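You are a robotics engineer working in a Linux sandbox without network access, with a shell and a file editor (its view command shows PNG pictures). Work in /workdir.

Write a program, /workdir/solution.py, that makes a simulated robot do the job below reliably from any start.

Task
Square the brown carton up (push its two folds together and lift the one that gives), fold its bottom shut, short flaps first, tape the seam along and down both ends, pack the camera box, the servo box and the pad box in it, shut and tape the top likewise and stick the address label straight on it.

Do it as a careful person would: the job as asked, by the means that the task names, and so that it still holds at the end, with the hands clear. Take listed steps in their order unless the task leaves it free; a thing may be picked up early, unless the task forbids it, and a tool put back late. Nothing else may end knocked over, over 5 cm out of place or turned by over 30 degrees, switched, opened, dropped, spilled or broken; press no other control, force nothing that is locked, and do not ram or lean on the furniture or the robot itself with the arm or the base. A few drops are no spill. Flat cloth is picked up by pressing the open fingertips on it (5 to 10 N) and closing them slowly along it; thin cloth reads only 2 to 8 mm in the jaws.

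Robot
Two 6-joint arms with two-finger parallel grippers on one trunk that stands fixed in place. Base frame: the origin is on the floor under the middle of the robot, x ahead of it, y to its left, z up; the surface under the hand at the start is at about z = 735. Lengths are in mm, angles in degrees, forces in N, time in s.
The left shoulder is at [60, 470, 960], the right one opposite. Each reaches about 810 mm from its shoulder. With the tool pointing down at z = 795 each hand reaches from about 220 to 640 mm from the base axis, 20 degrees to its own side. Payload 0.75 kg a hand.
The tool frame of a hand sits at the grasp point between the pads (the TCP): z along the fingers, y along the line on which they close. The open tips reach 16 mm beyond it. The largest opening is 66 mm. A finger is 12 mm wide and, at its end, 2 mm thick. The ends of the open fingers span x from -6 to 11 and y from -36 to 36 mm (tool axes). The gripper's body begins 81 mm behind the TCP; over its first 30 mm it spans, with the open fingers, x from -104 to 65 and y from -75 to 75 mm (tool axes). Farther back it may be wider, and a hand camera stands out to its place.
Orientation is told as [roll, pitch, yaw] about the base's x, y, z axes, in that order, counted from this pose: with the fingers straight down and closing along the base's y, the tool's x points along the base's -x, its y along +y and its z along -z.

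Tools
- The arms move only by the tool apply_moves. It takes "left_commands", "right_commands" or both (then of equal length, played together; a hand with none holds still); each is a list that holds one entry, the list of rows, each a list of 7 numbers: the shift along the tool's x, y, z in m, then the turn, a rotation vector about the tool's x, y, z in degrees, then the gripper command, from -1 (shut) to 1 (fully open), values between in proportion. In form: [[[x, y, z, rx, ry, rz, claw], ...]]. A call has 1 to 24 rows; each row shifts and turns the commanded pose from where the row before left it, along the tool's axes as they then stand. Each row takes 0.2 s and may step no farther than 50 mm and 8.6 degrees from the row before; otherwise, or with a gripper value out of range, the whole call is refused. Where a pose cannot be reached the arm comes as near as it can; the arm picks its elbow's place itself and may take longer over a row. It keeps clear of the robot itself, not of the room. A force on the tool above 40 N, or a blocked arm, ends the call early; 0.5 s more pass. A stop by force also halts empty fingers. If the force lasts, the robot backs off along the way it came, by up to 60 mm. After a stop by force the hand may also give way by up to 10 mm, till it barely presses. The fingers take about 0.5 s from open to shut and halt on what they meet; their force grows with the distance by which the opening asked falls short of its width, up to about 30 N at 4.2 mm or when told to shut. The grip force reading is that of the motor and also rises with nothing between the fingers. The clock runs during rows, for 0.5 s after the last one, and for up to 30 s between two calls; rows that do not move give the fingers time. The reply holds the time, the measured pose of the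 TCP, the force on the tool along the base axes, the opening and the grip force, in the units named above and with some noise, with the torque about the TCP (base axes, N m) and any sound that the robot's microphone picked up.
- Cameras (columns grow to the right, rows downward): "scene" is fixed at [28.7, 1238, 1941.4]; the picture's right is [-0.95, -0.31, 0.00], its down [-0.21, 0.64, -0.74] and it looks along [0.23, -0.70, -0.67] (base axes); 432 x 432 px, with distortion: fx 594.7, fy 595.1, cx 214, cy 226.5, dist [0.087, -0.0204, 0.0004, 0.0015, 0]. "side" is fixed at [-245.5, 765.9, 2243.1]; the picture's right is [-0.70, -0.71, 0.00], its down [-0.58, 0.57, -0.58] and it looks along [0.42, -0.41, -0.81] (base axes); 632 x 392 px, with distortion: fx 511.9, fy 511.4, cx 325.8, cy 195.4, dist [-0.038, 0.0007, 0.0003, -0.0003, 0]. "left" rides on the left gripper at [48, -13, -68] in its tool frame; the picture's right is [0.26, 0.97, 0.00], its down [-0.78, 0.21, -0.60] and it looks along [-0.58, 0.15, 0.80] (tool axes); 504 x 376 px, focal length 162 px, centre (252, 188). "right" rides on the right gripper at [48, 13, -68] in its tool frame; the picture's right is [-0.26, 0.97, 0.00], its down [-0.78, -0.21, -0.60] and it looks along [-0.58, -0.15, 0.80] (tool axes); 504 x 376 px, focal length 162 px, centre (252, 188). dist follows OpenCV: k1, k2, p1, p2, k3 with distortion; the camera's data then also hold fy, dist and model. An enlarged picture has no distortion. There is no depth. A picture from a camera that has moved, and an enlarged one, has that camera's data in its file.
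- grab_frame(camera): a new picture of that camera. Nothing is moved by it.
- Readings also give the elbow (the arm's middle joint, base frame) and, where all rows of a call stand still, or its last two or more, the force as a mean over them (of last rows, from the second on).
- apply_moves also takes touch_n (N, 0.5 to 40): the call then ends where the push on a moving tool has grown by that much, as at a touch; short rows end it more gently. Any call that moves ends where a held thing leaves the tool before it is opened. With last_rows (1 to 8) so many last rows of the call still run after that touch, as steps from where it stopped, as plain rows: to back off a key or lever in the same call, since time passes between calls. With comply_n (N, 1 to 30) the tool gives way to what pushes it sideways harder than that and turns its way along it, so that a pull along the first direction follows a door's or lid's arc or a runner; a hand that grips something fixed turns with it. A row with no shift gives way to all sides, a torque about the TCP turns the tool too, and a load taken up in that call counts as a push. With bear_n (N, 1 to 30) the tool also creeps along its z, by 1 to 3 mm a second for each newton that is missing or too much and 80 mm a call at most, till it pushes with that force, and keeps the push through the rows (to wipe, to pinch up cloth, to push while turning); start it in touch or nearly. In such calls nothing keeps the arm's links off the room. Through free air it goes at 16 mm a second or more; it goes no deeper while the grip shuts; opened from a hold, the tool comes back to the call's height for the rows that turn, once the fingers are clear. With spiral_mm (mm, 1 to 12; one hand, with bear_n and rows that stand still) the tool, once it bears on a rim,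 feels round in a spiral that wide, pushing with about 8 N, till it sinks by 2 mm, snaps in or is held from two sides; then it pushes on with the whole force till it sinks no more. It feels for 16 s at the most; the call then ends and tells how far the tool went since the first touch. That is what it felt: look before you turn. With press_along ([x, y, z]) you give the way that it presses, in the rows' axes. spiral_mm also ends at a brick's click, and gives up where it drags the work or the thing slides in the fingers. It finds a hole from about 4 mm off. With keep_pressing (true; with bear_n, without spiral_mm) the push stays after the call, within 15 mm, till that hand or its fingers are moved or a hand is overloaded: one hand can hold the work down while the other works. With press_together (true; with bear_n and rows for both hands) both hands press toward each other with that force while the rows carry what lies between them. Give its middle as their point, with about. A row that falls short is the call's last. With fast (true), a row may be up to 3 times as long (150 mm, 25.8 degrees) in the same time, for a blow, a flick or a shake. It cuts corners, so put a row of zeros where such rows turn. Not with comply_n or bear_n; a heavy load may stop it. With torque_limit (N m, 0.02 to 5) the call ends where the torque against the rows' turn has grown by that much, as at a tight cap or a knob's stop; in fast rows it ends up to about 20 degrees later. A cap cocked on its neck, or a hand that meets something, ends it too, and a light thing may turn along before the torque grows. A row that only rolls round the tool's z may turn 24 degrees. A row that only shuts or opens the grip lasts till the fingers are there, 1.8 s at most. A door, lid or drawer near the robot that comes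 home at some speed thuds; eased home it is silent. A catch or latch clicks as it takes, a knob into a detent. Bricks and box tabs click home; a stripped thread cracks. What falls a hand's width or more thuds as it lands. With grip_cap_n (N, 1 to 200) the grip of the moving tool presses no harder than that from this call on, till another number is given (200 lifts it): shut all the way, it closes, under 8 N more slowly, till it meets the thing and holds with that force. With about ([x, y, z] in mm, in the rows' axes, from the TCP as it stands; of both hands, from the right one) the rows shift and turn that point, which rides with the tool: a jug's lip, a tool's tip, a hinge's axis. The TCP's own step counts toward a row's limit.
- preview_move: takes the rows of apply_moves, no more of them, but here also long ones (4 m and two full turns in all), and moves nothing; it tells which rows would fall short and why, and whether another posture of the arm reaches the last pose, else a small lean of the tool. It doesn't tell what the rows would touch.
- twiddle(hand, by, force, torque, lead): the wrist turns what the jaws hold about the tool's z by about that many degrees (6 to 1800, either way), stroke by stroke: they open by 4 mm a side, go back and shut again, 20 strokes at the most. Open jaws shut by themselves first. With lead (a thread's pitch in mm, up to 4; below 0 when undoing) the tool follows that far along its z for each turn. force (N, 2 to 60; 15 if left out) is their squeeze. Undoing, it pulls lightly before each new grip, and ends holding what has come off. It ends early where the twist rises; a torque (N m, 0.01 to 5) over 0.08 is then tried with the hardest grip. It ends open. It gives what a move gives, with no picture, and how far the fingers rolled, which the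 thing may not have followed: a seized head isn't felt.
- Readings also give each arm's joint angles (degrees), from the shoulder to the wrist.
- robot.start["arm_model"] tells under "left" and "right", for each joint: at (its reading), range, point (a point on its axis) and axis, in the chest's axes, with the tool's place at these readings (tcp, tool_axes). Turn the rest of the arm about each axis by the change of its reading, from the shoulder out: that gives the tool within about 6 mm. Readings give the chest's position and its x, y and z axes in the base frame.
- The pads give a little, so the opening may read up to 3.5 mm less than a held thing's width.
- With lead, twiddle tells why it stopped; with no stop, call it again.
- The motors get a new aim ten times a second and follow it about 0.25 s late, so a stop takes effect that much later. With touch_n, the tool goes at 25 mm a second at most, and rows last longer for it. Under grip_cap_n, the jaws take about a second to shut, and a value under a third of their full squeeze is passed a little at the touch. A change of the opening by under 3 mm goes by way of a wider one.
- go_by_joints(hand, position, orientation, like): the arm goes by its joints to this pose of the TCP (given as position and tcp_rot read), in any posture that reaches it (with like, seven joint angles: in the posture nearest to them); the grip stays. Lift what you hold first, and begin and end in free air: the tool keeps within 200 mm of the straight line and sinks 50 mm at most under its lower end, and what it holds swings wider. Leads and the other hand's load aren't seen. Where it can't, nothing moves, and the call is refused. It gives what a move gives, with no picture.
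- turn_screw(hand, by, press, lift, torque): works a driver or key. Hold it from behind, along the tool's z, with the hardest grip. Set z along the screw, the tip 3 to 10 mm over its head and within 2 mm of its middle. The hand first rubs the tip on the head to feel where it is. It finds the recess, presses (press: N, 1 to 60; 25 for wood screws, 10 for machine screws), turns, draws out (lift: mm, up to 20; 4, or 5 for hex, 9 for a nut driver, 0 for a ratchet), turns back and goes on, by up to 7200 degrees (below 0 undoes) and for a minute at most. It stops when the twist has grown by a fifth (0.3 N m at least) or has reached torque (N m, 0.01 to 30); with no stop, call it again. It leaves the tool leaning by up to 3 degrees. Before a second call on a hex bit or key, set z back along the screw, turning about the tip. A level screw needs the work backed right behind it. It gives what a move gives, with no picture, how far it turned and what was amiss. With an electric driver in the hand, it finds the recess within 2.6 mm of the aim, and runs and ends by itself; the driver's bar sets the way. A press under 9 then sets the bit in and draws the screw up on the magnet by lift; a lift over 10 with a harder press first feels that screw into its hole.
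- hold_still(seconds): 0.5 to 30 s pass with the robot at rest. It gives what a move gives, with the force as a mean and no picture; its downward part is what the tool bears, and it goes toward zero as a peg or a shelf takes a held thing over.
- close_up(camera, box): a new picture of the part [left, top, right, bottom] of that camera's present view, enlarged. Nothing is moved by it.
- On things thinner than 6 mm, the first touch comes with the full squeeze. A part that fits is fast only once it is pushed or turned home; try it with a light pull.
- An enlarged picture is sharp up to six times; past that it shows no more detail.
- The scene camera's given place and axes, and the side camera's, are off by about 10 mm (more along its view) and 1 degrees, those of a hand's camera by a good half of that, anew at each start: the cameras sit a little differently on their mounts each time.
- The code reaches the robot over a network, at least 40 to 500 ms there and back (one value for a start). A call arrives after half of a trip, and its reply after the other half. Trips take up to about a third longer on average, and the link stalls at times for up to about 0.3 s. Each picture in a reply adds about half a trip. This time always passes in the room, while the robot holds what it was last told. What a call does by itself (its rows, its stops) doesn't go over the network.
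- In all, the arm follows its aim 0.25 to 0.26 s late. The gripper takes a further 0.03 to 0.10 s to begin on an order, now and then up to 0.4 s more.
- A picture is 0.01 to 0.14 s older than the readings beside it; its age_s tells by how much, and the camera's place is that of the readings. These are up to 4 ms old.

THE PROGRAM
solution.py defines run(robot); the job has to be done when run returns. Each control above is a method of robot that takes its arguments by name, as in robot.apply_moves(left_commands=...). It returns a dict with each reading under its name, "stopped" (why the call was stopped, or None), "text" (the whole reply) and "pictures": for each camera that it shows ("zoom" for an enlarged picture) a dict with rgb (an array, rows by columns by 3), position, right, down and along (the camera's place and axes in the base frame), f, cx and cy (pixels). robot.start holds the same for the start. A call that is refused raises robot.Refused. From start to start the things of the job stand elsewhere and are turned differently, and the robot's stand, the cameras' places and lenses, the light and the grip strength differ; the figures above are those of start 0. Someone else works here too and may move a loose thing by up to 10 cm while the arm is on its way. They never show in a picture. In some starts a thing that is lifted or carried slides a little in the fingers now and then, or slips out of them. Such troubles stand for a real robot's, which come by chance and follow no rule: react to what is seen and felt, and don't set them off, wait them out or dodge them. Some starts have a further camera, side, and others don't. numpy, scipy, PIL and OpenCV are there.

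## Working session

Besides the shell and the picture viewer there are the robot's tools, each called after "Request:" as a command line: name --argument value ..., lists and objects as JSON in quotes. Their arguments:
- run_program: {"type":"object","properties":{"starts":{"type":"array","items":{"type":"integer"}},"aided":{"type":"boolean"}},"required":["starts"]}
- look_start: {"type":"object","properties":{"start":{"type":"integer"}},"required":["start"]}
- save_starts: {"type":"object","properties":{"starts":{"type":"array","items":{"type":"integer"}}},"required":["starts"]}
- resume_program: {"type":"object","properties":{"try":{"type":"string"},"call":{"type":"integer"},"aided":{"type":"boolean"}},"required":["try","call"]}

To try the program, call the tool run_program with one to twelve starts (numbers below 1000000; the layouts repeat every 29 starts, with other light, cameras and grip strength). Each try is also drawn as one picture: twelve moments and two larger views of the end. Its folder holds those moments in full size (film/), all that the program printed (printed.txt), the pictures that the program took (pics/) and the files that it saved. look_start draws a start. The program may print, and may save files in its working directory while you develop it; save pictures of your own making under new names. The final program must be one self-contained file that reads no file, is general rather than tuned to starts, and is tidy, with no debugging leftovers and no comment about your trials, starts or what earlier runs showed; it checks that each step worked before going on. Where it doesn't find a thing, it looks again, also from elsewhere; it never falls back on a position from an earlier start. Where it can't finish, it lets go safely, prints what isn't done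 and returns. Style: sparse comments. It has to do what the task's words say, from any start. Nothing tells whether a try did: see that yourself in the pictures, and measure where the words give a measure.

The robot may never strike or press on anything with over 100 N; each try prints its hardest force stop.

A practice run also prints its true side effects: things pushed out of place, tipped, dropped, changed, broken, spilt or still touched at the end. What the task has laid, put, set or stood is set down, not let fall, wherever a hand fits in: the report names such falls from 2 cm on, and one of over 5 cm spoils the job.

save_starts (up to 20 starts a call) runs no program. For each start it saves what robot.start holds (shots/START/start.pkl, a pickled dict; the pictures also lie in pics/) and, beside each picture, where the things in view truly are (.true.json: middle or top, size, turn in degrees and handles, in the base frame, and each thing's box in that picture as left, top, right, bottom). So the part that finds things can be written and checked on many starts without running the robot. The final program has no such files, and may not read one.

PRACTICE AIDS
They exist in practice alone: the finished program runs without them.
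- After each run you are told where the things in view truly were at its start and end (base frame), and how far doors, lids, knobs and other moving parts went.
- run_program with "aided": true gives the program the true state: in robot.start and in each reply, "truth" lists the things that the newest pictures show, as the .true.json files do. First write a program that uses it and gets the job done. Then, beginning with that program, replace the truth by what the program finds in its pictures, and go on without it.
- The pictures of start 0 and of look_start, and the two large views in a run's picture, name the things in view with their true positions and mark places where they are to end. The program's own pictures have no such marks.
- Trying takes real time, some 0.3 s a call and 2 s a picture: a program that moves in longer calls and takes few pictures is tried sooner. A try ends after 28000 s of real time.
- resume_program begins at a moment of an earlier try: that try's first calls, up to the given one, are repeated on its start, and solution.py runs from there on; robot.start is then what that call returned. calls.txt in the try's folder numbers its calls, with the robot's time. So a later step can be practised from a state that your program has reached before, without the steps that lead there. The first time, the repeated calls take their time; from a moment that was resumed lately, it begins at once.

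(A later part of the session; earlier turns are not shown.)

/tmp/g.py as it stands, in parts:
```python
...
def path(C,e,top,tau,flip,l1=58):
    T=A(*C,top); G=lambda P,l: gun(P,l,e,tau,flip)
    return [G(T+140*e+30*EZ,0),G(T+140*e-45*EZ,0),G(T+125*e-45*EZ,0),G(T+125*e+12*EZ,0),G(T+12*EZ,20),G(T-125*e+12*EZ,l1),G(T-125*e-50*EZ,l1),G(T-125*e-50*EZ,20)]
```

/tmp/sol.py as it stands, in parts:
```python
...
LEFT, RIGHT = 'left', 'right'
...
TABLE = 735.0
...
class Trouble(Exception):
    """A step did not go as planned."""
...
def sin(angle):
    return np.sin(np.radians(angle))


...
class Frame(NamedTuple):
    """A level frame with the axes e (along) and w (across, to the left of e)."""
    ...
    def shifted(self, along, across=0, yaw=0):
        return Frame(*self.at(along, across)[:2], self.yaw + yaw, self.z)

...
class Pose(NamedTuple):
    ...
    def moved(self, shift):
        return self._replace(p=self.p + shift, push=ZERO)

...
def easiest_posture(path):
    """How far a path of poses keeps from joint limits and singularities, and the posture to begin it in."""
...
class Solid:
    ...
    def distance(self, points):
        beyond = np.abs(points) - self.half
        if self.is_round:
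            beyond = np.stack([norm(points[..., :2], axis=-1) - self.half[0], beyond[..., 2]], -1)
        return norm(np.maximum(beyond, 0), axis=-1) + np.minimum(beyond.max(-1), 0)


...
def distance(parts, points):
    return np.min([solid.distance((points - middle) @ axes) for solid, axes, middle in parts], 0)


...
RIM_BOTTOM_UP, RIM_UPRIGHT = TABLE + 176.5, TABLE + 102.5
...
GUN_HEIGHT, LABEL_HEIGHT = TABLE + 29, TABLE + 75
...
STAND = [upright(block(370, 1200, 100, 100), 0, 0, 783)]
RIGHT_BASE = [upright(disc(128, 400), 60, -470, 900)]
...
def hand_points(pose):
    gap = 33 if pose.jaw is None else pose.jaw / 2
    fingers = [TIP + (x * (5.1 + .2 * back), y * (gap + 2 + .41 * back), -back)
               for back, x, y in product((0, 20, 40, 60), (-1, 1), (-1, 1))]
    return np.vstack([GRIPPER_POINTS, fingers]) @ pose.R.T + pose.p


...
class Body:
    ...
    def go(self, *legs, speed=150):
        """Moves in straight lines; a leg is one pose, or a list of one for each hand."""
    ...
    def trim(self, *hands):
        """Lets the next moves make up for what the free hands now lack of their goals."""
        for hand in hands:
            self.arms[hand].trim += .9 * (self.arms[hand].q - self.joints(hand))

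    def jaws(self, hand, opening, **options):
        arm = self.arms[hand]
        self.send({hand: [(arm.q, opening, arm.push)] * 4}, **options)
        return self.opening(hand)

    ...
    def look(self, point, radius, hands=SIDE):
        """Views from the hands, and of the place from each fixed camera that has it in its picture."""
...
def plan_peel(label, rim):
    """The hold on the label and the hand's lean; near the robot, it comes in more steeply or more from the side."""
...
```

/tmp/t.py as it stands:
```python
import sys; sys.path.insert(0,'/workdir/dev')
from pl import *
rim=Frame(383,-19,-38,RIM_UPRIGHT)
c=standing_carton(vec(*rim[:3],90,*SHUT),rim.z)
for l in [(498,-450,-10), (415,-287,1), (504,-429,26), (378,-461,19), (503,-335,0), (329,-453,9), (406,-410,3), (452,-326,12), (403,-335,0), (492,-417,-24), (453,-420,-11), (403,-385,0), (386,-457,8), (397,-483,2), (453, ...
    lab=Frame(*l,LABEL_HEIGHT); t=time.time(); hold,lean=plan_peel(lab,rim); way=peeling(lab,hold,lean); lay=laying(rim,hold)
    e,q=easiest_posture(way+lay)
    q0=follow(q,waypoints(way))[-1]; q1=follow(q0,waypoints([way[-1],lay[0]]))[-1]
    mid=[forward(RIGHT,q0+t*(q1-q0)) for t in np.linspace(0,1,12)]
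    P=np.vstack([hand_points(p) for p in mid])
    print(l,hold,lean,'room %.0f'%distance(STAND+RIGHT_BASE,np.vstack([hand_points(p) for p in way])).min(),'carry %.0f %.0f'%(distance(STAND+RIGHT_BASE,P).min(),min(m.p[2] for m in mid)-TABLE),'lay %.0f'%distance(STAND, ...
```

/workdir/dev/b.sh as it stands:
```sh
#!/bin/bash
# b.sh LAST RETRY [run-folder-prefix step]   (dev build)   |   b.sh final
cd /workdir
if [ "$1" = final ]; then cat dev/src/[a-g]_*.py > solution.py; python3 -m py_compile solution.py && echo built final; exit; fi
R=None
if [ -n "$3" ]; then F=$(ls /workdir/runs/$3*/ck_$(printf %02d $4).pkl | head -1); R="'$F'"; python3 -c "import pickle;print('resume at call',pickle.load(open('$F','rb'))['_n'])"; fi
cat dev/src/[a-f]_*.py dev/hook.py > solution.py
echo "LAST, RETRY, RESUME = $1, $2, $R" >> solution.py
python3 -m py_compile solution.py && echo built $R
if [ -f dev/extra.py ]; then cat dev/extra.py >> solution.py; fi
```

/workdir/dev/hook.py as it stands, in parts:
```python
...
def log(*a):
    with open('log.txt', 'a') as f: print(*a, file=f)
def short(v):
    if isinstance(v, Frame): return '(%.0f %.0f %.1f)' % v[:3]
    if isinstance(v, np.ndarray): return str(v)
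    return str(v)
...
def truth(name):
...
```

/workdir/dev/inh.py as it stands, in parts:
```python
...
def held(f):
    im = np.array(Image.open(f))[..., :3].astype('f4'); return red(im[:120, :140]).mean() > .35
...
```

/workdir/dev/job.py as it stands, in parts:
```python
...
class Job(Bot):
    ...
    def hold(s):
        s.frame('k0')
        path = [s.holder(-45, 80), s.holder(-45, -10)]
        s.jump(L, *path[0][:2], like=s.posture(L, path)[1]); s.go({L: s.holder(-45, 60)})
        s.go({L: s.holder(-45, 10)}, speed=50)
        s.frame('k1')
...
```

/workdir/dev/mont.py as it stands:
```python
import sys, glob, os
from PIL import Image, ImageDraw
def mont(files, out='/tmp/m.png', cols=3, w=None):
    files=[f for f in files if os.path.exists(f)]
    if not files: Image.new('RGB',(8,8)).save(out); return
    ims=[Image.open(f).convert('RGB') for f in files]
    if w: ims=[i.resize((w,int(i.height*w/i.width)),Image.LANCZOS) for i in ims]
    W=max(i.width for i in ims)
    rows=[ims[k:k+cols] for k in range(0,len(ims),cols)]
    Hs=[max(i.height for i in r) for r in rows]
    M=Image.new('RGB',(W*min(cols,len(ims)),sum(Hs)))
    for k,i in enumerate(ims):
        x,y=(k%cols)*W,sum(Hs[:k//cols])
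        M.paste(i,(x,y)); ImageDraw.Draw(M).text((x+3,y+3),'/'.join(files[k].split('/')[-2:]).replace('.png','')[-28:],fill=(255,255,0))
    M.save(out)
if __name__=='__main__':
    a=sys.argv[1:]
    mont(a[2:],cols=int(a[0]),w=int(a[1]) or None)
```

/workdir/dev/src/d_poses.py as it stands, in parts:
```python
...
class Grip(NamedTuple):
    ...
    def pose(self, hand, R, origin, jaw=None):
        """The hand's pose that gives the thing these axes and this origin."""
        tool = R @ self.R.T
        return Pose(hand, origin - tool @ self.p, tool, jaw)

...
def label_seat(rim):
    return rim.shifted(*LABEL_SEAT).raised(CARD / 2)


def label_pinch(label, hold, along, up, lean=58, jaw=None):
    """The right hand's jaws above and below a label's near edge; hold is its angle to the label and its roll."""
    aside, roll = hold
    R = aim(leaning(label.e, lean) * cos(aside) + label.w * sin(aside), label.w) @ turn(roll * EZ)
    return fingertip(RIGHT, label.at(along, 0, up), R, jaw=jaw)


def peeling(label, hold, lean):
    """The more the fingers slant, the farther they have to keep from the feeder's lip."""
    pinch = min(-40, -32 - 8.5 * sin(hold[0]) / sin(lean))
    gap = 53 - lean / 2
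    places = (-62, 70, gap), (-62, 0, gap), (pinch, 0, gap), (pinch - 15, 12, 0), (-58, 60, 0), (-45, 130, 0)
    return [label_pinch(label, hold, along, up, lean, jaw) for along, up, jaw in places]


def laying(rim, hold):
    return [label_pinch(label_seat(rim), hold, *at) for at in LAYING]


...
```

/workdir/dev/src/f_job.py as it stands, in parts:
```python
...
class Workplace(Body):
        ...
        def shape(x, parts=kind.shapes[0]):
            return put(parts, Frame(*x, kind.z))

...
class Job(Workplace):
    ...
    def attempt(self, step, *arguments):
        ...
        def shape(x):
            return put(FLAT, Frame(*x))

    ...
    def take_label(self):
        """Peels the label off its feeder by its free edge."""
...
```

```bash
cd /workdir; for s in 31 32 33 43 46; do echo == $s; awk '/===== 18/{f=1} f' runs/107_start$s/log.txt | awk '/find label/{n++} n>=2' | head -$([ $s = 32 ] && echo 32 || echo 14) | cut -c1-200; done; python3 dev/mont.py 1 1400 runs/107_start47/v0629_label.jpg runs/107_start47/v0703_label.jpg
```

```text
== 31
   find label (505 -430 25.6) TRUE [504.0, -429.0, 810.0] -64.0 tilt 0
  . 655 977s a  r [ 442 -469  817] e[-0.7 -0.7  0.2] r0.5 F[-4  2  1] o23.7   
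  . 656 978s a  r [ 462 -460  817] e[ 0.1 -0.1 -1.3] r0.5 F[-3  0  2] o23.7   
  . 657 980s a  r [ 462 -460  817] e[3.  0.5 9.2] r2.0 F[-12   0  22] o0.4   
  . 658 982s a  r [ 446 -468  877] e[ 0.2 -0.3 -0.2] r0.1 F[ 3 -2 -4] o0.1   
  . 659 984s a  r [ 457 -462  947] e[-1.9  0.8  1.8] r0.4 F[ 0  0 -2] o0.1   
  . 660 989s a  r [ 469  -85 1070] e[-0.6  0.7 -1.9] r0.4 F[-3 -4  0] o0.1   
  . 661 991s a  r [329 -18 977] e[-2.3  0.1  0.6] r0.4 F[-1 -4  0] o0.1   
     fit [ 508.5 -437.5   26.5] [0 2 0]
  . 665 993s a  r [329 -18 927] e[-2.5  0.8  2.4] r0.4 F[-1  1  1] o0.1   
  . 666 996s a  r [317  -9 866] e[-1.4  0.7 -1.4] r0.4 F[0 0 2] o0.1   
  . 667 998s a  l [ 330  320 1040] e[-3.1  0.1  3.1] r0.4 F[0 1 0] o0.1   
  . 668 1000s g  l [449   1 917] e[-0.2  0.1 -1. ] r0.3 F[-6  5 -1] o0.1   
  . 669 1002s a  l [394 -39 871] e[-2.8  0.5 -0.2] r0.1 F[ 2 -1  2] o0.1   
== 32
   find label (373 -465 19.3) TRUE [378.0, -461.0, 810.0] -71.0 tilt 0
  . 693 1107s a  r [ 310 -501  816] e[ 3.4 -1.6 -0.4] r0.4 F[-2  1  2] o23.6   
  . 694 1109s a  r [ 330 -493  816] e[-1.6 -0.4 -0.7] r0.4 F[-2  1  2] o23.6   
  . 695 1111s a  r [ 330 -493  816] e[-1.4 -0.5 -0.5] r0.2 F[-5 -2  6] o4.6   
  . 696 1112s a  r [ 330 -493  816] e[ 0.2 -1.1 -0.9] r0.3 F[-1  0  2] o24.1   
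  . 697 1113s a  r [ 328 -494  816] e[-1.4 -0.4 -1.1] r0.2 F[ 2 -1  1] o24.1   
  . 698 1115s a  r [ 328 -494  816] e[-1.6 -0.3 -0.5] r0.5 F[ 1 -1  3] o3.3   
  . 699 1118s a  r [ 313 -499  876] e[-1.7  0.2 -0.4] r0.4 F[ 2 -1 -3] o0.2   
  . 700 1119s a  r [ 326 -495  946] e[-1.8 -0.2  1. ] r0.3 F[ 0  0 -3] o0.2   
  . 701 1125s a  r [ 526 -187 1118] e[-0.9  0.5 -1.8] r0.5 F[-3 -2  1] o0.2   
  . 702 1127s a  r [329 -27 975] e[ 0.3 -0.7 -0.3] r0.5 F[-2 -4  0] o0.2   
     fit [ 396.3 -460.    19.1] [ 0 31 13]
  . 706 1130s a  r [329 -27 925] e[-0.9 -0.9 -1.8] r0.4 F[0 1 2] o0.2   
  . 707 1133s a  r [317 -18 864] e[-1.3  1.3 -2.7] r0.3 F[-2  2  3] o0.1   
  . 708 1135s a  l [ 330  320 1040] e[-2.8 -0.3  4.2] r0.5 F[ 0 -1  1] o0.0  STOP stopped in row 1 (right hand): the held thing left the tool; the commanded pose is now the measured one 
   TROUBLE stopped in row 1 (right hand): the held thing left the tool; the commanded pose is now the measured one ['stick_label:2063', 'lay_label:2043', 'approach:1290']
  . 709 1136s a  l [ 326  339 1105] e[-0.7 -1.3  3.5] r1.0 F[ 1  0 -2] o0.0   
  . 710 1138s g  l [ 330  320 1040] e[0.3 0.1 1.2] r0.4 F[0 0 2] o0.0   
  . 711 1140s a  l [ 330  320 1040] e[-0.2 -0.4 -0.8] r0.2 F[0 0 2] o66.1   
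  . 712 1141s a  r [296 -21 918] e[-0.   1.5 13.5] r1.5 F[ 1  4 -2] o0.1   
  . 713 1143s g  r [ 442 -108 1014] e[-0.5 -0.1  0.6] r0.2 F[ 3  3 -2] o0.1   
  . 714 1146s g  r [ 330 -320 1040] e[-0.5 -0.3  0.7] r0.3 F[ 3  0 -1] o0.1   
  . 715 1148s a  r [ 330 -320 1040] e[-1.4 -0.8  0.5] r0.3 F[4 0 1] o65.8   
     fit [374.5 -10.2 -40.9  91.   83.3  85.7  86.6  90. ] [54 69 70 56]
     fit [375.  -10.2 -40.8  91.    3.9  -1.3   7.8  16. ] [42 41 55 33]
     fit [374.5 -10.4 -40.9  91.2   3.9  83.7  17.4  84.7] [41 42 61 31]
     fit [374.7 -10.3 -40.8  91.   48.7  87.7  61.   88. ] [46 61 54 59]
     fit [374.6 -10.3 -40.9  91.   83.6  89.1  86.6  90. ] [55 69 70 56]
     fit [374.9 -10.4 -40.8  91.  -40.4  -1.6 -37.3   3.7] [34 36 11 28]
   locate (375 -10 -40.9) [83.3 85.7 86.6 90. ] TRUE (374 -9 -40) z787 bB=90 bT=90 fB=90 fT=90 lB=90 lT=90 lW=89 rT=90
     fit [374.3 -10.2 -40.9  91.   83.8  89.2  86.8  90. ] [54 68 70 53]
   locate (374 -10 -40.9) [83.8 89.2 86.8 90. ] TRUE (374 -9 -40) z787 bT=90 fT=90 lT=90 lW=89 rT=90
== 33
   find label (505 -330 0.9) TRUE [503.0, -335.0, 810.0] -90.0 tilt 0
  . 720 1104s a  r [ 434 -344  816] e[ 1.7 -0.9  1.2] r0.3 F[-2  0  2] o23.7   
  . 721 1106s a  r [ 456 -343  816] e[-0.4 -0.4 -0.4] r0.4 F[-3  0  2] o23.7   
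  . 722 1107s a  r [ 456 -343  816] e[0.1 0.4 1.2] r0.9 F[-10  -4  13] o4.1   
  . 723 1109s a  r [ 456 -343  816] e[ 1.3  0.2 -0.2] r0.4 F[-2  0  1] o23.9   
  . 724 1110s a  r [ 454 -343  816] e[-1.8 -0.  -2.7] r0.6 F[2 0 0] o23.9   
  . 725 1112s a  r [ 454 -343  816] e[-0.5  0.   1.3] r1.0 F[-2 -3  6] o3.2   
  . 726 1114s a  r [ 438 -343  876] e[-0.9 -0.3 -1.2] r0.4 F[ 3  0 -2] o0.0   
  . 727 1116s a  r [ 451 -343  946] e[ 0.1 -1.6  0.1] r0.2 F[ 0 -1 -3] o0.0   
  . 728 1120s a  r [352 -53 975] e[-0.5 -0.7  1.4] r0.6 F[-1 -4  0] o0.0   
     fit [ 504.9 -324.9   -0.3] [1 2 2]
  . 732 1123s a  r [352 -53 925] e[-2.2 -0.2 -0.4] r0.5 F[0 1 1] o0.0   
  . 733 1126s a  r [340 -43 864] e[ 0.6 -0.7  1.5] r0.5 F[-3 -2  6] o0.0   
  . 734 1128s a  l [ 330  320 1040] e[-3.   0.   3.4] r0.5 F[ 2 -1  1] o0.2   
== 43
   find label (400 -387 -0.1) TRUE [403.0, -385.0, 810.0] -90.0 tilt 0
  . 689 1106s a  r [ 332 -401  814] e[-0.9 -1.9  1.2] r0.3 F[-2  2  2] o23.4   
  . 690 1107s a  r [ 354 -401  814] e[ 0.8  1.6 -0.5] r0.6 F[-2  1 -1] o23.4   
  . 691 1109s a  r [ 354 -401  814] e[0.8 1.7 2. ] r0.8 F[-10  -3  10] o5.7   
  . 692 1111s a  r [ 354 -401  814] e[0.8 1.8 3.5] r1.5 F[ 0  1 -1] o24.3   
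  . 693 1112s a  r [ 352 -401  814] e[1.3 0.8 0.6] r0.5 F[ 2 -1 -1] o24.3   
  . 694 1114s a  r [ 352 -401  814] e[2.  0.7 4.9] r1.8 F[-2 -3 13] o3.6   
  . 695 1117s a  r [ 336 -401  874] e[ 0.9  1.  -0.5] r0.3 F[ 4  0 -4] o0.2   
  . 696 1118s a  r [ 349 -401  944] e[-0.9  1.6  1.4] r0.3 F[ 0  0 -2] o0.2   
  . 697 1123s a  r [335 -35 973] e[-1.6  0.3 -1.7] r0.5 F[-2 -3  0] o0.2   
     fit [ 398.1 -385.7   -5.7] [0 2 1]
  . 701 1126s a  r [335 -35 923] e[-1.8  1.1 -1.1] r0.2 F[1 0 1] o0.2   
  . 702 1129s a  r [323 -26 862] e[0.6 1.3 0.9] r0.4 F[-1  0  2] o0.2   
  . 703 1131s a  l [ 330  320 1040] e[-0.4  0.2  0.1] r0.2 F[ 0  0 -1] o0.1   
== 46
   find label (449 -486 0.3) TRUE [453.0, -485.0, 810.0] -90.0 tilt 0
  . 626 882s a  r [ 378 -499  816] e[ 2.4 -3.3  1.1] r0.4 F[-2  2  2] o24.4   
  . 627 883s a  r [ 400 -499  816] e[-0.6 -0.2 -0.9] r0.2 F[-2  0  2] o24.4   
  . 628 885s a  r [ 400 -499  816] e[ 0.3 -0.2  0.4] r0.4 F[-10  -1  12] o4.7   
  . 629 886s a  r [ 400 -499  816] e[ 1.9 -0.6 -1.3] r0.4 F[0 0 2] o24.3   
  . 630 887s a  r [ 398 -499  816] e[-1.4  0.6 -3.1] r0.6 F[ 1 -1 -2] o24.3   
  . 631 889s a  r [ 398 -499  816] e[-2.8  0.9 -1.2] r0.2 F[-1 -1  5] o3.2   
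  . 632 891s a  r [ 382 -499  876] e[-1.8  0.7  0.4] r0.3 F[ 3 -1 -3] o0.0   
  . 633 892s a  r [ 395 -499  946] e[-1.   0.2  1.4] r0.2 F[ 0  0 -2] o0.0   
  . 634 898s a  r [ 471 -123 1055] e[-1.5  1.9 -0. ] r0.6 F[-2 -4  0] o0.0   
  . 635 900s a  r [332 -34 975] e[-1.4  2.7  2.7] r0.4 F[-1 -4  0] o0.0   
     fit [ 448.7 -476.1    0.3] [0 2 2]
  . 639 901s a  r [332 -34 925] e[-3.1  0.8 -0.2] r0.2 F[0 1 2] o0.0   
  . 640 904s a  r [320 -25 864] e[-0.2  1.1  0. ] r0.8 F[-2  0  7] o0.4   
```

View /tmp/m.png

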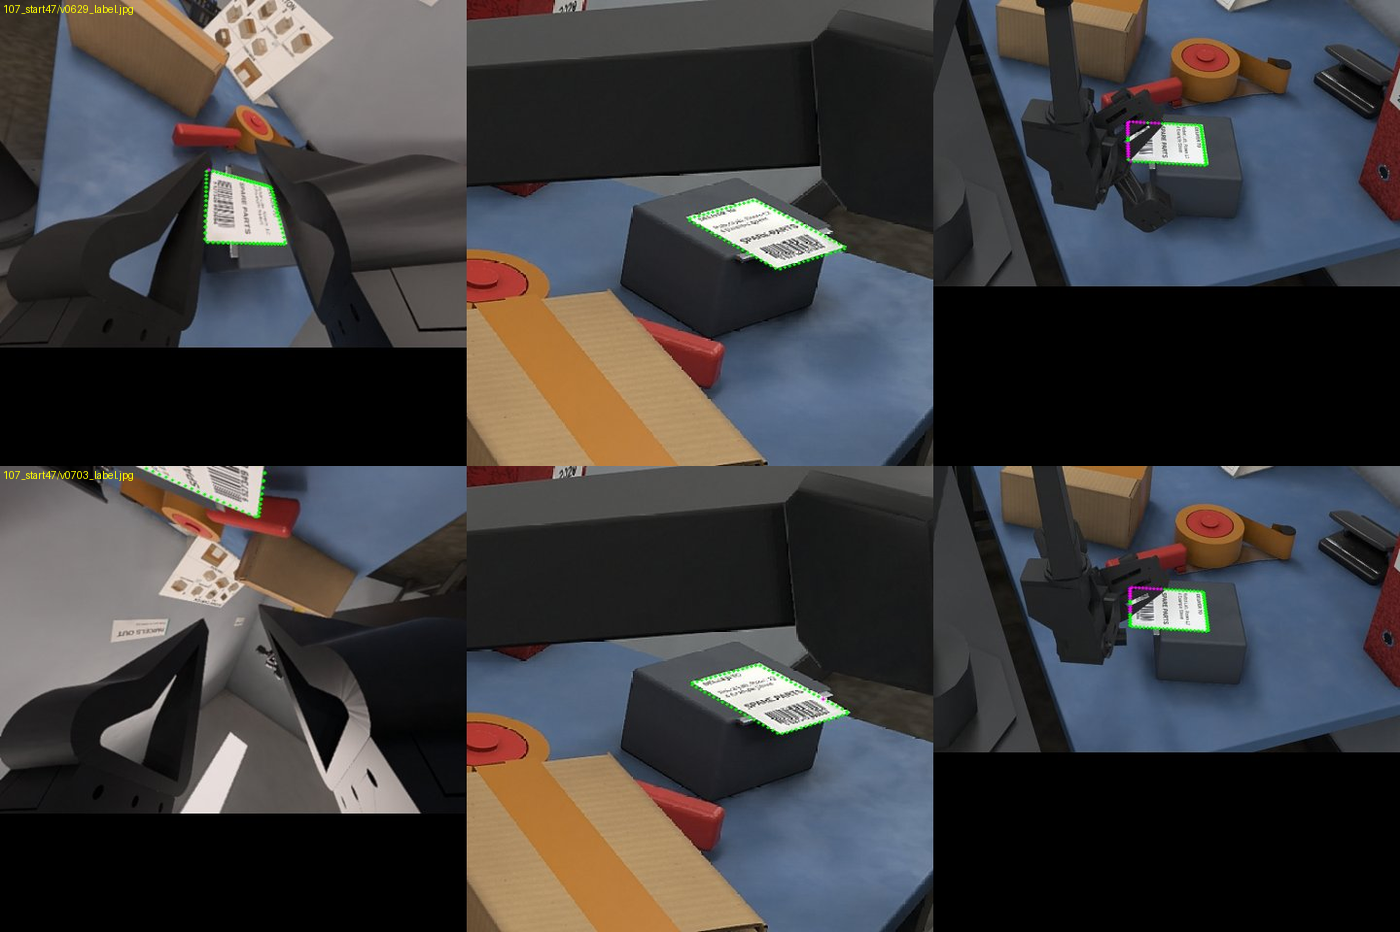

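```bash
cd /workdir; python3 - <<'E'
import sys; sys.path.insert(0,'dev'); from sub import sub
sub('d','''    """The more the fingers slant, the farther they have to keep from the feeder's lip."""
    pinch = min(-40, -32 - 8.5 * sin(hold[0]) / sin(lean))
    gap = 53 - lean / 2
    places = (-62, 70, gap), (-62, 0, gap), (pinch, 0, gap), (pinch - 15, 12, 0), (-58, 60, 0), (-45, 130, 0)
''','''    gap = 53 - lean / 2
    places = (-62, 70, gap), (-62, 0, gap), (-40, 0, gap), (-56, 12, 0), (-58, 60, 0), (-45, 130, 0)
''')
sub('f','''        above, before, pinch, *away = peeling(label, hold, lean)
        self.go(before)
        self.trim(RIGHT)
        for back in 0, 2, 4:
            self.go(pinch.moved(-back * label.e), speed=40)
            if self.jaws(RIGHT, 0) < 4:
                break
            self.jaws(RIGHT, pinch.jaw)
        else:
            self.go(before, above, speed=60)
            raise Trouble('the fingers do not close on the label')
''','''        _, before, pinch, *away = peeling(label, hold, lean)
        self.go(before)
        self.trim(RIGHT)
        self.go(pinch, speed=40)
        self.jaws(RIGHT, 0)
''')
E
dev/b.sh 18 1; cat > /tmp/t2.py <<'E'
import sys; sys.path.insert(0,'/workdir/dev')
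from pl import *
rim=Frame(383,-19,-38,RIM_UPRIGHT)
for l in [(405,-368,-19.5),(402,-367,-20),(360,-450,-20),(329,-400,0)]:
    lab=Frame(*l,LABEL_HEIGHT); print(l, plan_peel(lab,rim))
    for aside,roll in product((55,70,80),(0,180)):
      s=''
      for lean in (58,52,46,36):
        way=peeling(lab,(aside,roll),lean); P=[hand_points(p) for p in way]
        s+='  | %2d base %3.0f stand %3.0f tab %2.0f ease %2.0f'%(lean,min(distance(RIGHT_BASE,p).min() for p in P),min(distance(STAND,p).min() for p in P),min(p[:,2].min() for p in P)-TABLE,easiest_posture(way+laying(rim,(aside,roll)))[0])
      print(aside,'%3d'%roll,s)
E
python3 /tmp/t2.py
```

```text
built None
(405, -368, -19.5) ((70, 0), 46)
55   0   | 58 base -44 stand   1 tab 28 ease 12  | 52 base -38 stand  12 tab 35 ease 13  | 46 base -31 stand  19 tab 42 ease  8  | 36 base -15 stand  24 tab 44 ease -11
55 180   | 58 base -46 stand   3 tab 30 ease 11  | 52 base -40 stand  14 tab 37 ease 12  | 46 base -32 stand  17 tab 45 ease 14  | 36 base -16 stand  24 tab 59 ease 17
70   0   | 58 base  -8 stand  -2 tab 14 ease 19  | 52 base  -4 stand   6 tab 19 ease 20  | 46 base   0 stand  16 tab 17 ease 16  | 36 base  10 stand  25 tab 12 ease  2
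70 180   | 58 base -12 stand  -1 tab 16 ease 18  | 52 base  -8 stand   9 tab 22 ease 19  | 46 base  -3 stand  16 tab 27 ease 20  | 36 base   7 stand  24 tab 38 ease 22
80   0   | 58 base  26 stand  14 tab  4 ease 19  | 52 base  27 stand  15 tab  6 ease 20  | 46 base  29 stand  16 tab  0 ease 20  | 36 base  34 stand  24 tab -7 ease  9
80 180   | 58 base   6 stand  10 tab  7 ease 18  | 52 base  11 stand  11 tab 11 ease 20  | 46 base  17 stand  14 tab 15 ease 21  | 36 base  30 stand  24 tab 24 ease 22
(402, -367, -20) ((70, 180), 36)
55   0   | 58 base -48 stand   1 tab 28 ease 11  | 52 base -42 stand  12 tab 35 ease 12  | 46 base -34 stand  16 tab 42 ease  8  | 36 base -19 stand  21 tab 44 ease -11
55 180   | 58 base -49 stand   3 tab 30 ease 10  | 52 base -43 stand  13 tab 37 ease 12  | 46 base -36 stand  14 tab 45 ease 13  | 36 base -20 stand  21 tab 59 ease 16
70   0   | 58 base -13 stand  -4 tab 14 ease 18  | 52 base  -9 stand   6 tab 19 ease 19  | 46 base  -5 stand  15 tab 17 ease 17  | 36 base   5 stand  21 tab 12 ease  3
70 180   | 58 base -17 stand  -1 tab 16 ease 18  | 52 base -13 stand   9 tab 22 ease 19  | 46 base  -8 stand  12 tab 27 ease 19  | 36 base   2 stand  21 tab 38 ease 21
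80   0   | 58 base  21 stand   9 tab  4 ease 18  | 52 base  22 stand  10 tab  6 ease 19  | 46 base  24 stand  12 tab  0 ease 20  | 36 base  28 stand  20 tab -7 ease  9
80 180   | 58 base   4 stand   6 tab  7 ease 18  | 52 base   8 stand   7 tab 11 ease 19  | 46 base  14 stand   9 tab 15 ease 20  | 36 base  25 stand  21 tab 24 ease 22
(360, -450, -20) ((70, 0), 58)
55   0   | 58 base -47 stand -26 tab 28 ease  8  | 52 base -42 stand -24 tab 35 ease 10  | 46 base -36 stand -17 tab 42 ease  5  | 36 base -26 stand -11 tab 44 ease -11
55 180   | 58 base -52 stand -28 tab 30 ease  8  | 52 base -46 stand -25 tab 37 ease 10  | 46 base -39 stand -18 tab 45 ease 12  | 36 base -27 stand -12 tab 59 ease 15
70   0   | 58 base -11 stand -12 tab 14 ease 11  | 52 base -14 stand -14 tab 19 ease 12  | 46 base -15 stand -16 tab 17 ease 13  | 36 base -15 stand -13 tab 12 ease  4
70 180   | 58 base -53 stand -15 tab 16 ease 11  | 52 base -46 stand -17 tab 22 ease 11  | 46 base -37 stand -18 tab 27 ease 12  | 36 base -20 stand -14 tab 38 ease 14
80   0   | 58 base   5 stand -13 tab  4 ease 15  | 52 base   2 stand -13 tab  6 ease 15  | 46 base  -1 stand  -6 tab  0 ease 15  | 36 base  -3 stand  -8 tab -7 ease 10
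80 180   | 58 base -37 stand -17 tab  7 ease 15  | 52 base -31 stand -10 tab 11 ease 15  | 46 base -23 stand  -8 tab 15 ease 15  | 36 base  -9 stand -10 tab 24 ease 15
(329, -400, 0) ((70, 0), 58)
55   0   | 58 base -38 stand -37 tab 28 ease 10  | 52 base -39 stand -29 tab 35 ease 11  | 46 base -38 stand -24 tab 42 ease  6  | 36 base -35 stand -11 tab 44 ease -9
55 180   | 58 base -79 stand -37 tab 30 ease 10  | 52 base -70 stand -30 tab 37 ease 11  | 46 base -60 stand -24 tab 45 ease 13  | 36 base -40 stand -14 tab 59 ease 16
70   0   | 58 base -13 stand -15 tab 14 ease 15  | 52 base -13 stand -17 tab 19 ease 16  | 46 base -15 stand -19 tab 17 ease 16  | 36 base -15 stand -15 tab 12 ease  5
70 180   | 58 base -53 stand -19 tab 16 ease 14  | 52 base -47 stand -21 tab 22 ease 15  | 46 base -38 stand -22 tab 27 ease 16  | 36 base -22 stand -16 tab 38 ease 17
80   0   | 58 base   2 stand   2 tab  4 ease 10  | 52 base   1 stand  -1 tab  6 ease 10  | 46 base  -2 stand  -4 tab  0 ease 10  | 36 base  -5 stand  -6 tab -7 ease 10
80 180   | 58 base -35 stand  -2 tab  7 ease 10  | 52 base -30 stand  -5 tab 11 ease 10  | 46 base -23 stand  -8 tab 15 ease 10  | 36 base  -9 stand  -9 tab 24 ease 10
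```

```bash
cd /workdir; python3 - <<'E'
import sys; sys.path.insert(0,'dev'); from sub import sub
sub('e','''    for aside, roll, lean in product((40, 55, 70), (0, 180), (58, 46, 36)):
''','''    for (aside, lean), roll in product(((40, 58), (40, 48), (55, 58), (55, 48), (70, 58), (76, 54)), (0, 180)):
''')
sub('e','''.4 * aside - .3 * lean''','''.4 * aside - .6 * lean''')
sub('d','''    gap = 53 - lean / 2
    places = (-62, 70, gap), (-62, 0, gap), (-40, 0, gap), (-56, 12, 0), (-58, 60, 0), (-45, 130, 0)
    return [label_pinch(label, hold, along, up, lean, jaw) for along, up, jaw in places]
''','''    places = (-62, 70, lean, 26), (-62, 0, lean), (-40, 0, lean), (-56, 12, lean), (-58, 60, lean), (-45, 130, lean)
    return [label_pinch(label, hold, *at) for at in places]
''')
E
cat > dev/extra.py <<'E'
def run(robot):
    job = Job(robot); job.attempt(job.survey); log('===== 18 label test')
    job.carton = job.station._replace(z=RIM_UPRIGHT).shifted(0, 2)
    log('plan', plan_peel(job.places['label'], job.carton))
    try:
        job.take_label()
        way = laying(job.carton, job.held[RIGHT][1])
        job.go(way[1]); job.go(*way[2:6], speed=30)
        ims = [v.rgb for v in job.look(job.pose(RIGHT).p, 150, [RIGHT])]
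        Image.fromarray(np.hstack([cv2.resize(np.clip(im, 0, 255).astype('u1'), (int(im.shape[1] * 376 / im.shape[0]), 376)) for im in ims])).save('s_held.jpg')
        log('held', truth('label'), short(label_seat(job.carton)))
    except Trouble as e: log('TROUBLE', e)
E
dev/b.sh 18 1; python3 /tmp/t.py | cut -c1-75
```

```text
built None
(498, -450, -10) (40, 0) 58 room 54 carry 71 211 lay 6 ease 21 [-21.  11. 1
(415, -287, 1) (55, 0) 58 room 16 carry 33 209 lay -4 ease 24 [  1.  14. 15
(504, -429, 26) (40, 180) 58 room 127 carry 111 212 lay 8 ease 20 [ -28.   
(378, -461, 19) (40, 0) 58 room 26 carry 56 211 lay 6 ease 17 [ -47.   14. 
(503, -335, 0) (40, 0) 58 room 66 carry 83 211 lay 6 ease 20 [ -1.  12. 144
(329, -453, 9) (70, 0) 58 room 4 carry 33 207 lay -9 ease 7 [ -49.   26.  1
(406, -410, 3) (40, 0) 58 room 6 carry 19 211 lay 6 ease 18 [-31.   5. 157.
(452, -326, 12) (40, 0) 58 room 51 carry 67 211 lay 6 ease 20 [ -9.  10. 14
(403, -335, 0) (55, 0) 58 room 7 carry 24 209 lay -4 ease 22 [-14.  13. 156
(492, -417, -24) (40, 0) 58 room 27 carry 41 211 lay 6 ease 23 [  2.   7. 1
(453, -420, -11) (40, 0) 58 room -0 carry 17 211 lay 6 ease 21 [-16.   5. 1
(403, -385, 0) (55, 0) 58 room 28 carry 44 209 lay -4 ease 20 [-28.  14. 15
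(386, -457, 8) (40, 0) 58 room 13 carry 44 211 lay 6 ease 17 [ -46.    9.  
(397, -483, 2) (40, 0) 58 room 16 carry 50 211 lay 6 ease 16 [ -49.    9.  
(453, -485, 0) (40, 0) 58 room 55 carry 89 211 lay 6 ease 20 [-39.  13. 143
(407, -371, -20) (76, 0) 54 room 5 carry 31 206 lay -9 ease 21 [-20.  24. 1
(360, -450, -20) (76, 0) 54 room -8 carry 13 206 lay -9 ease 14 [ -47.   24
(329, -453, -20) (76, 0) 54 room -38 carry -15 206 lay -9 ease 10 [ -55.   
(329, -400, 0) (76, 0) 54 room -7 carry 14 206 lay -9 ease 13 [ -40.   25. 
(360, -400, -10) (70, 0) 58 room -4 carry 14 207 lay -9 ease 15 [ -37.   21
(330, -480, 20) (55, 0) 58 room 10 carry 46 209 lay -4 ease 8 [ -53.   22. 
```

Request:
run_program --starts '[47,18,5]' --aided true

```text
start 47: the program ran to its end; ended at 128 s after 109 calls; force stops 0; side effects: pk label is still touched; picture: runs/108_start47/film.png
truly, at the start (base frame, mm): brown carton middle [366.0, 144.0, 737.0], turned -91.0 degrees; camera box middle [472.0, 407.0, 752.0], turned 83.0 degrees; brown carton inside top [321.0, 145.0, 813.0], turned -91.0 degrees; servo box middle [302.0, 359.0, 755.0], turned 93.0 degrees; pad box middle [557.0, 158.0, 751.0], turned -107.0 degrees; address label middle [407.0, -371.0, 810.0], turned -110.0 degrees; brown carton back bottom flap middle [274.0, -4.0, 746.0], turned to 0.0 degrees (shut 90.0, open 0.0); brown carton right bottom flap middle [277.0, -39.0, 739.0], turned to -0.0 degrees (shut 90.0, open 0.0); brown carton back wall middle [363.0, -6.0, 746.0], turned to 178.0 degrees (shut 90.0, open 0.0); brown carton right wall middle [362.0, -41.0, 739.0], turned to 2.0 degrees (shut 90.0, open 0.0); brown carton back top flap middle [452.0, -7.0, 746.0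], turned to 0.0 degrees (shut 90.0, open 0.0); brown carton right top flap middle [447.0, -42.0, 739.0], turned to -0.0 degrees (shut 90.0, open 0.0); brown carton left bottom flap middle [281.0, 181.0, 743.0], turned to 0.0 degrees (shut 90.0, open 0.0); brown carton left wall middle [366.0, 179.0, 743.0], turned to 2.0 degrees (shut 90.0, open 0.0); brown carton front bottom flap middle [277.0, 146.0, 737.0], turned to 0.0 degrees (shut 90.0, open 0.0); brown carton left top flap middle [451.0, 178.0, 743.0], turned to 0.0 degrees (shut 90.0, open 0.0)
truly, at the end (base frame, mm): brown carton middle [366.0, 144.0, 737.0], turned -91.0 degrees; camera box middle [472.0, 407.0, 752.0], turned 83.0 degrees; brown carton inside top [321.0, 145.0, 813.0], turned -91.0 degrees; servo box middle [302.0, 359.0, 755.0], turned 93.0 degrees; pad box middle [557.0, 158.0, 751.0], turned -107.0 degrees; address label middle [360.0, -39.0, 825.0], turned -126.0 degrees; brown carton back wall middle [363.0, -6.0, 746.0], turned to 178.0 degrees (shut 90.0, open 0.0); brown carton right wall middle [362.0, -41.0, 739.0], turned to 2.0 degrees (shut 90.0, open 0.0); brown carton back bottom flap middle [274.0, -4.0, 746.0], turned to 0.0 degrees (shut 90.0, open 0.0); brown carton right bottom flap middle [277.0, -39.0, 739.0], turned to -0.0 degrees (shut 90.0, open 0.0); brown carton right top flap middle [447.0, -42.0, 739.0], turned to -0.0 degrees (shut 90.0, open 0.0); brown carton back top flap middle [452.0, -7.0, 746.0], turned to 0.0 degrees (shut 90.0, open 0.0); brown carton front bottom flap middle [277.0, 146.0, 737.0], turned to 0.0 degrees (shut 90.0, open 0.0); brown carton left wall middle [366.0, 179.0, 743.0], turned to 2.0 degrees (shut 90.0, open 0.0);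 brown carton left bottom flap middle [281.0, 181.0, 743.0], turned to 0.0 degrees (shut 90.0, open 0.0); brown carton front top flap middle [454.0, 143.0, 737.0], turned to 0.0 degrees (shut 90.0, open 0.0)
truly, parts that move: brown carton back bottom flap turns from 90 (shut) to 0 (open) degrees: 0 at the start, 0 to 0 on the way, 0 at the end; brown carton right bottom flap turns from 90 (shut) to 0 (open) degrees: -0 at the start, -0 to -0 on the way, -0 at the end; brown carton back wall turns from 90 (shut) to 0 (open) degrees: 178 at the start, 178 to 178 on the way, 178 at the end; brown carton right wall turns from 90 (shut) to 0 (open) degrees: 2 at the start, 2 to 2 on the way, 2 at the end; brown carton back top flap turns from 90 (shut) to 0 (open) degrees: 0 at the start, 0 to 0 on the way, 0 at the end; brown carton right top flap turns from 90 (shut) to 0 (open) degrees: -0 at the start, -0 to -0 on the way, -0 at the end; brown carton left bottom flap turns from 90 (shut) to 0 (open) degrees: 0 at the start, 0 to 0 on the way, 0 at the end; brown carton left wall turns from 90 (shut) to 0 (open) degrees: 2 at the start, 2 to 2 on the way, 2 at the end

start 18: the program ran to its end; ended at 120 s after 109 calls; force stops 0; side effects: pk label is still touched; picture: runs/108_start18/film.png
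truly, at the start (base frame, mm): brown carton middle [366.0, 144.0, 737.0], turned -91.0 degrees; camera box middle [472.0, 407.0, 752.0], turned 83.0 degrees; brown carton inside top [321.0, 145.0, 813.0], turned -91.0 degrees; servo box middle [302.0, 359.0, 755.0], turned 93.0 degrees; pad box middle [557.0, 158.0, 751.0], turned -107.0 degrees; address label middle [407.0, -371.0, 810.0], turned -110.0 degrees; brown carton back bottom flap middle [274.0, -4.0, 746.0], turned to 0.0 degrees (shut 90.0, open 0.0); brown carton back wall middle [363.0, -6.0, 746.0], turned to 178.0 degrees (shut 90.0, open 0.0); brown carton back top flap middle [452.0, -7.0, 746.0], turned to 0.0 degrees (shut 90.0, open 0.0); brown carton front bottom flap middle [277.0, 146.0, 737.0], turned to 0.0 degrees (shut 90.0, open 0.0); brown carton left bottom flap middle [281.0, 181.0, 743.0], turned to 0.0 degrees (shut 90.0, open 0.0); brown carton left wall middle [366.0, 179.0, 743.0], turned to 2.0 degrees (shut 90.0, open 0.0); brown carton left top flap middle [451.0, 178.0, 743.0], turned to 0.0 degrees (shut 90.0, open 0.0); brown carton front top flap middle [454.0, 143.0, 737.0], turned to 0.0 degrees (shut 90.0, open 0.0); ball of twine middle [435.0, 620.0, 770.0], turned -90.0 degrees; red tape gun middle [514.0, -201.0, 764.0], turned 5.0 degrees
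truly, at the end (base frame, mm): brown carton middle [366.0, 144.0, 737.0], turned -91.0 degrees; camera box middle [472.0, 407.0, 752.0], turned 83.0 degrees; brown carton inside top [321.0, 145.0, 813.0], turned -91.0 degrees; servo box middle [302.0, 359.0, 755.0], turned 93.0 degrees; pad box middle [557.0, 158.0, 751.0], turned -107.0 degrees; address label middle [367.0, -56.0, 824.0], turned -128.0 degrees; brown carton back wall middle [363.0, -6.0, 746.0], turned to 178.0 degrees (shut 90.0, open 0.0); brown carton back bottom flap middle [274.0, -4.0, 746.0], turned to 0.0 degrees (shut 90.0, open 0.0); brown carton back top flap middle [452.0, -7.0, 746.0], turned to 0.0 degrees (shut 90.0, open 0.0); brown carton front bottom flap middle [277.0, 146.0, 737.0], turned to 0.0 degrees (shut 90.0, open 0.0); brown carton front top flap middle [454.0, 143.0, 737.0], turned to 0.0 degrees (shut 90.0, open 0.0); brown carton left wall middle [366.0, 179.0, 743.0], turned to 2.0 degrees (shut 90.0, open 0.0); brown carton left bottom flap middle [281.0, 181.0, 743.0], turned to 0.0 degrees (shut 90.0, open 0.0); red tape gun middle [514.0, -201.0, 764.0], turned 5.0 degrees; brown carton left top flap middle [451.0, 178.0, 743.0], turned to 0.0 degrees (shut 90.0, open 0.0); label feeder middle [438.0, -382.0, 772.0], turned -110.0 degrees
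truly, parts that move: brown carton back bottom flap turns from 90 (shut) to 0 (open) degrees: 0 at the start, 0 to 0 on the way, 0 at the end; brown carton back wall turns from 90 (shut) to 0 (open) degrees: 178 at the start, 178 to 178 on the way, 178 at the end; brown carton back top flap turns from 90 (shut) to 0 (open) degrees: 0 at the start, 0 to 0 on the way, 0 at the end; brown carton front bottom flap turns from 90 (shut) to 0 (open) degrees: 0 at the start, 0 to 0 on the way, 0 at the end; brown carton left bottom flap turns from 90 (shut) to 0 (open) degrees: 0 at the start, 0 to 0 on the way, 0 at the end; brown carton left wall turns from 90 (shut) to 0 (open) degrees: 2 at the start, 2 to 2 on the way, 2 at the end; brown carton left top flap turns from 90 (shut) to 0 (open) degrees: 0 at the start, 0 to 0 on the way, 0 at the end; brown carton front top flap turns from 90 (shut) to 0 (open) degrees: 0 at the start, 0 to 0 on the way, 0 at the end

start 5: the program ran to its end; ended at 124 s after 106 calls; force stops 0; side effects: pk label is still touched; picture: runs/108_start5/film.png
truly, at the start (base frame, mm): brown carton middle [352.0, 107.0, 737.0], turned -62.0 degrees; camera box middle [372.0, 333.0, 752.0], turned 22.0 degrees; brown carton inside top [312.0, 86.0, 813.0], turned -62.0 degrees; servo box middle [490.0, 302.0, 755.0], turned -31.0 degrees; pad box middle [570.0, 131.0, 751.0], turned 144.0 degrees; address label middle [333.0, -451.0, 810.0], turned -81.0 degrees; brown carton back bottom flap middle [343.0, -67.0, 746.0], turned to 0.0 degrees (shut 90.0, open 0.0); brown carton right bottom flap middle [363.0, -97.0, 739.0], turned to -0.0 degrees (shut 90.0, open 0.0); brown carton back wall middle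 [422.0, -26.0, 746.0], turned to 178.0 degrees (shut 90.0, open 0.0); brown carton right wall middle [438.0, -57.0, 739.0], turned to 2.0 degrees (shut 90.0, open 0.0); brown carton left top flap middle [411.0, 177.0, 743.0], turned to 0.0 degrees (shut 90.0, open 0.0); brown carton left wall middle [336.0, 138.0, 743.0], turned to 2.0 degrees (shut 90.0, open 0.0); brown carton front top flap middle [431.0, 148.0, 737.0], turned to 0.0 degrees (shut 90.0, open 0.0); brown carton front bottom flap middle [273.0, 65.0, 737.0], turned to 0.0 degrees (shut 90.0, open 0.0); brown carton back top flap middle [500.0, 15.0, 746.0], turned to 0.0 degrees (shut 90.0, open 0.0); brown carton right top flap middle [513.0, -18.0, 739.0], turned to -0.0 degrees (shut 90.0, open 0.0)
truly, at the end (base frame, mm): brown carton middle [352.0, 107.0, 737.0], turned -62.0 degrees; camera box middle [372.0, 333.0, 752.0], turned 22.0 degrees; brown carton inside top [312.0, 86.0, 813.0], turned -62.0 degrees; servo box middle [490.0, 302.0, 755.0], turned -31.0 degrees; pad box middle [570.0, 131.0, 751.0], turned 144.0 degrees; address label middle [359.0, -46.0, 824.0], turned -125.0 degrees; brown carton back bottom flap middle [343.0, -67.0, 746.0], turned to 0.0 degrees (shut 90.0, open 0.0); brown carton right bottom flap middle [363.0, -97.0, 739.0], turned to -0.0 degrees (shut 90.0, open 0.0); brown carton back wall middle [422.0, -26.0, 746.0], turned to 178.0 degrees (shut 90.0, open 0.0); brown carton right wall middle [438.0, -57.0, 739.0], turned to 2.0 degrees (shut 90.0, open 0.0); brown carton front bottom flap middle [273.0, 65.0, 737.0], turned to 0.0 degrees (shut 90.0, open 0.0); brown carton left bottom flap middle [260.0, 98.0, 743.0], turned to 0.0 degrees (shut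 90.0, open 0.0); brown carton left wall middle [336.0, 138.0, 743.0], turned to 2.0 degrees (shut 90.0, open 0.0); brown carton back top flap middle [500.0, 15.0, 746.0], turned to 0.0 degrees (shut 90.0, open 0.0); brown carton right top flap middle [513.0, -18.0, 739.0], turned to -0.0 degrees (shut 90.0, open 0.0); brown carton front top flap middle [431.0, 148.0, 737.0], turned to 0.0 degrees (shut 90.0, open 0.0)
truly, parts that move: brown carton back bottom flap turns from 90 (shut) to 0 (open) degrees: 0 at the start, 0 to 0 on the way, 0 at the end; brown carton right bottom flap turns from 90 (shut) to 0 (open) degrees: -0 at the start, -0 to -0 on the way, -0 at the end; brown carton back wall turns from 90 (shut) to 0 (open) degrees: 178 at the start, 178 to 178 on the way, 178 at the end; brown carton right wall turns from 90 (shut) to 0 (open) degrees: 2 at the start, 2 to 2 on the way, 2 at the end; brown carton left top flap turns from 90 (shut) to 0 (open) degrees: 0 at the start, 0 to 0 on the way, 0 at the end; brown carton left wall turns from 90 (shut) to 0 (open) degrees: 2 at the start, 2 to 2 on the way, 2 at the end; brown carton front top flap turns from 90 (shut) to 0 (open) degrees: 0 at the start, 0 to 0 on the way, 0 at the end; brown carton front bottom flap turns from 90 (shut) to 0 (open) degrees: 0 at the start, 0 to 0 on the way, 0 at the end
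```

```bash
cd /workdir; rm dev/extra.py; for s in 47 18 5; do awk '/===== 18/{f=1} f' runs/108_start$s/log.txt | grep -v " fit " | cut -c1-150; done; python3 dev/mont.py 1 1200 runs/108_*/s_held.jpg
```

```text
===== 18 label test
plan ((76, 0), 54)
   find label (405 -368 -19.4) TRUE [407.0, -371.0, 810.0] -110.0 tilt 0
  . 88 103s a  r [ 340 -340 1020] e[0.7 1.1 0.2] r0.7 F[4 2 2] o26.0   
  . 89 104s g  r [ 323 -350 1083] e[-0.  -0.1 -0.9] r0.4 F[4 2 2] o26.0   
  . 90 106s g  r [ 481 -415  981] e[ 0.3 -0.6  0.8] r0.1 F[1 0 2] o26.0   
  . 91 108s g  r [ 351 -367  930] e[ 0.9 -0.3  0.7] r0.2 F[2 0 3] o26.0   
  . 92 110s g  r [ 340 -363  881] e[ 0.5 -0.3  2. ] r0.5 F[ 1 -1  2] o26.0   
   find label (405 -368 -19.5) TRUE [407.0, -371.0, 810.0] -110.0 tilt 0
  . 96 112s a  r [ 340 -362  811] e[ 2.5 -0.5  0.6] r0.5 F[-1  0  3] o26.0   
  . 97 113s a  r [ 360 -369  811] e[-1.6  1.  -0.8] r0.6 F[-2  2 -3] o26.0   
  . 98 115s a  r [ 360 -369  811] e[-0.8  0.6  5.2] r1.6 F[-8 -4  8] o5.2   
  . 99 117s a  r [ 343 -363  871] e[-2.   1.  -0.3] r0.3 F[ 2  0 -4] o0.1   
  . 100 118s a  r [ 356 -368  941] e[-0.5 -0.3  1.4] r0.3 F[-1  0 -4] o0.1   
  . 101 122s a  r [334 -41 970] e[-1.3  1.6  1.8] r0.5 F[-2 -4  1] o0.1   
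  . 105 124s a  r [334 -41 920] e[-2.5  1.7  1.6] r0.2 F[0 1 2] o0.1   
  . 106 128s a  r [321 -32 858] e[-1.3 -0.1  2.4] r0.3 F[-2 -3  2] o0.1   
held TRUE [360.0, -39.0, 825.0] -126.0 tilt 49 (362 -42 -35.7)
===== 18 label test
plan ((76, 0), 54)
   find label (406 -367 -19.4) TRUE [407.0, -371.0, 810.0] -110.0 tilt 0
  . 88 96s a  r [ 340 -340 1020] e[0.8 0.9 0. ] r0.7 F[4 3 2] o26.2   
  . 89 97s g  r [ 323 -350 1083] e[ 0.  -0.6 -1.1] r0.5 F[2 2 2] o26.2   
  . 90 99s g  r [ 481 -413  981] e[ 0.6 -0.3  1.1] r0.2 F[1 1 2] o26.2   
  . 91 102s g  r [ 351 -365  931] e[ 0.6 -0.4  0.6] r0.2 F[2 0 1] o26.2   
  . 92 103s g  r [ 341 -361  881] e[-1.1  0.6  0.3] r0.4 F[2 0 0] o26.2   
   find label (406 -367 -19.6) TRUE [407.0, -371.0, 810.0] -110.0 tilt 0
  . 96 104s a  r [ 341 -361  811] e[1.  0.6 0.9] r0.5 F[-1 -1  3] o26.2   
  . 97 106s a  r [ 361 -369  811] e[-0.4 -0.3 -0.9] r0.4 F[-2  2 -3] o26.2   
  . 98 107s a  r [ 361 -369  811] e[ 0.1 -0.6  5.6] r1.9 F[-9 -4 10] o5.0   
  . 99 110s a  r [ 344 -363  871] e[-0.8 -0.7  0.4] r0.2 F[ 2 -2 -5] o0.2   
  . 100 111s a  r [ 357 -367  941] e[-0.5 -1.  -0.4] r0.1 F[-2  0 -3] o0.2   
  . 101 115s a  r [343 -59 970] e[-1.3 -0.8 -0.9] r0.6 F[-2 -4  1] o0.2   
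  . 105 116s a  r [343 -59 920] e[-1.4 -0.5  1.4] r0.2 F[0 1 2] o0.2   
  . 106 120s a  r [330 -50 858] e[-0.9  1.3  0.3] r0.1 F[ 0 -3  2] o0.2   
held TRUE [367.0, -56.0, 824.0] -128.0 tilt 49 (371 -61 -37.8)
===== 18 label test
plan ((70, 0), 58)
   find label (327 -450 8.7) TRUE [333.0, -451.0, 810.0] -81.0 tilt 0
  . 85 99s a  r [ 340 -340 1020] e[2.9 1.4 5.5] r1.1 F[2 1 0] o25.9   
  . 86 101s g  r [ 520 -509  936] e[-0.4 -0.7 -0.7] r0.2 F[0 1 1] o25.9   
  . 87 104s g  r [ 265 -476  882] e[0.1 0.  0.3] r0.1 F[1 0 0] o25.9   
   find label (329 -453 8.8) TRUE [333.0, -451.0, 810.0] -81.0 tilt 0
  . 91 106s a  r [ 267 -479  812] e[ 0.8 -1.9  1.9] r0.5 F[-2  2  2] o25.9   
  . 92 107s a  r [ 289 -475  812] e[-0.7  1.5 -2.1] r0.2 F[-1  2  2] o25.9   
  . 93 109s a  r [ 289 -475  812] e[-0.1  1.   0.5] r1.3 F[-4 -2 12] o5.6   
  . 94 112s a  r [ 271 -478  872] e[-0.6 -1.2 -0.5] r0.4 F[ 2 -2 -4] o0.5   
  . 95 113s a  r [ 284 -476  942] e[ 0.8 -0.8 -0.3] r0.4 F[-1  0 -3] o0.5   
  . 96 117s a  r [333 -50 971] e[ 3.9  2.8 -0.2] r0.3 F[-2 -2  2] o0.5   
  . 100 119s a  r [333 -50 921] e[ 1.   2.  -0.7] r0.2 F[0 0 2] o0.5   
  . 101 123s a  r [320 -40 859] e[-0.9  0.8 -0.8] r0.4 F[-1 -2  2] o0.5   
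held TRUE [359.0, -46.0, 824.0] -125.0 tilt 48 (362 -51 -36.3)
```

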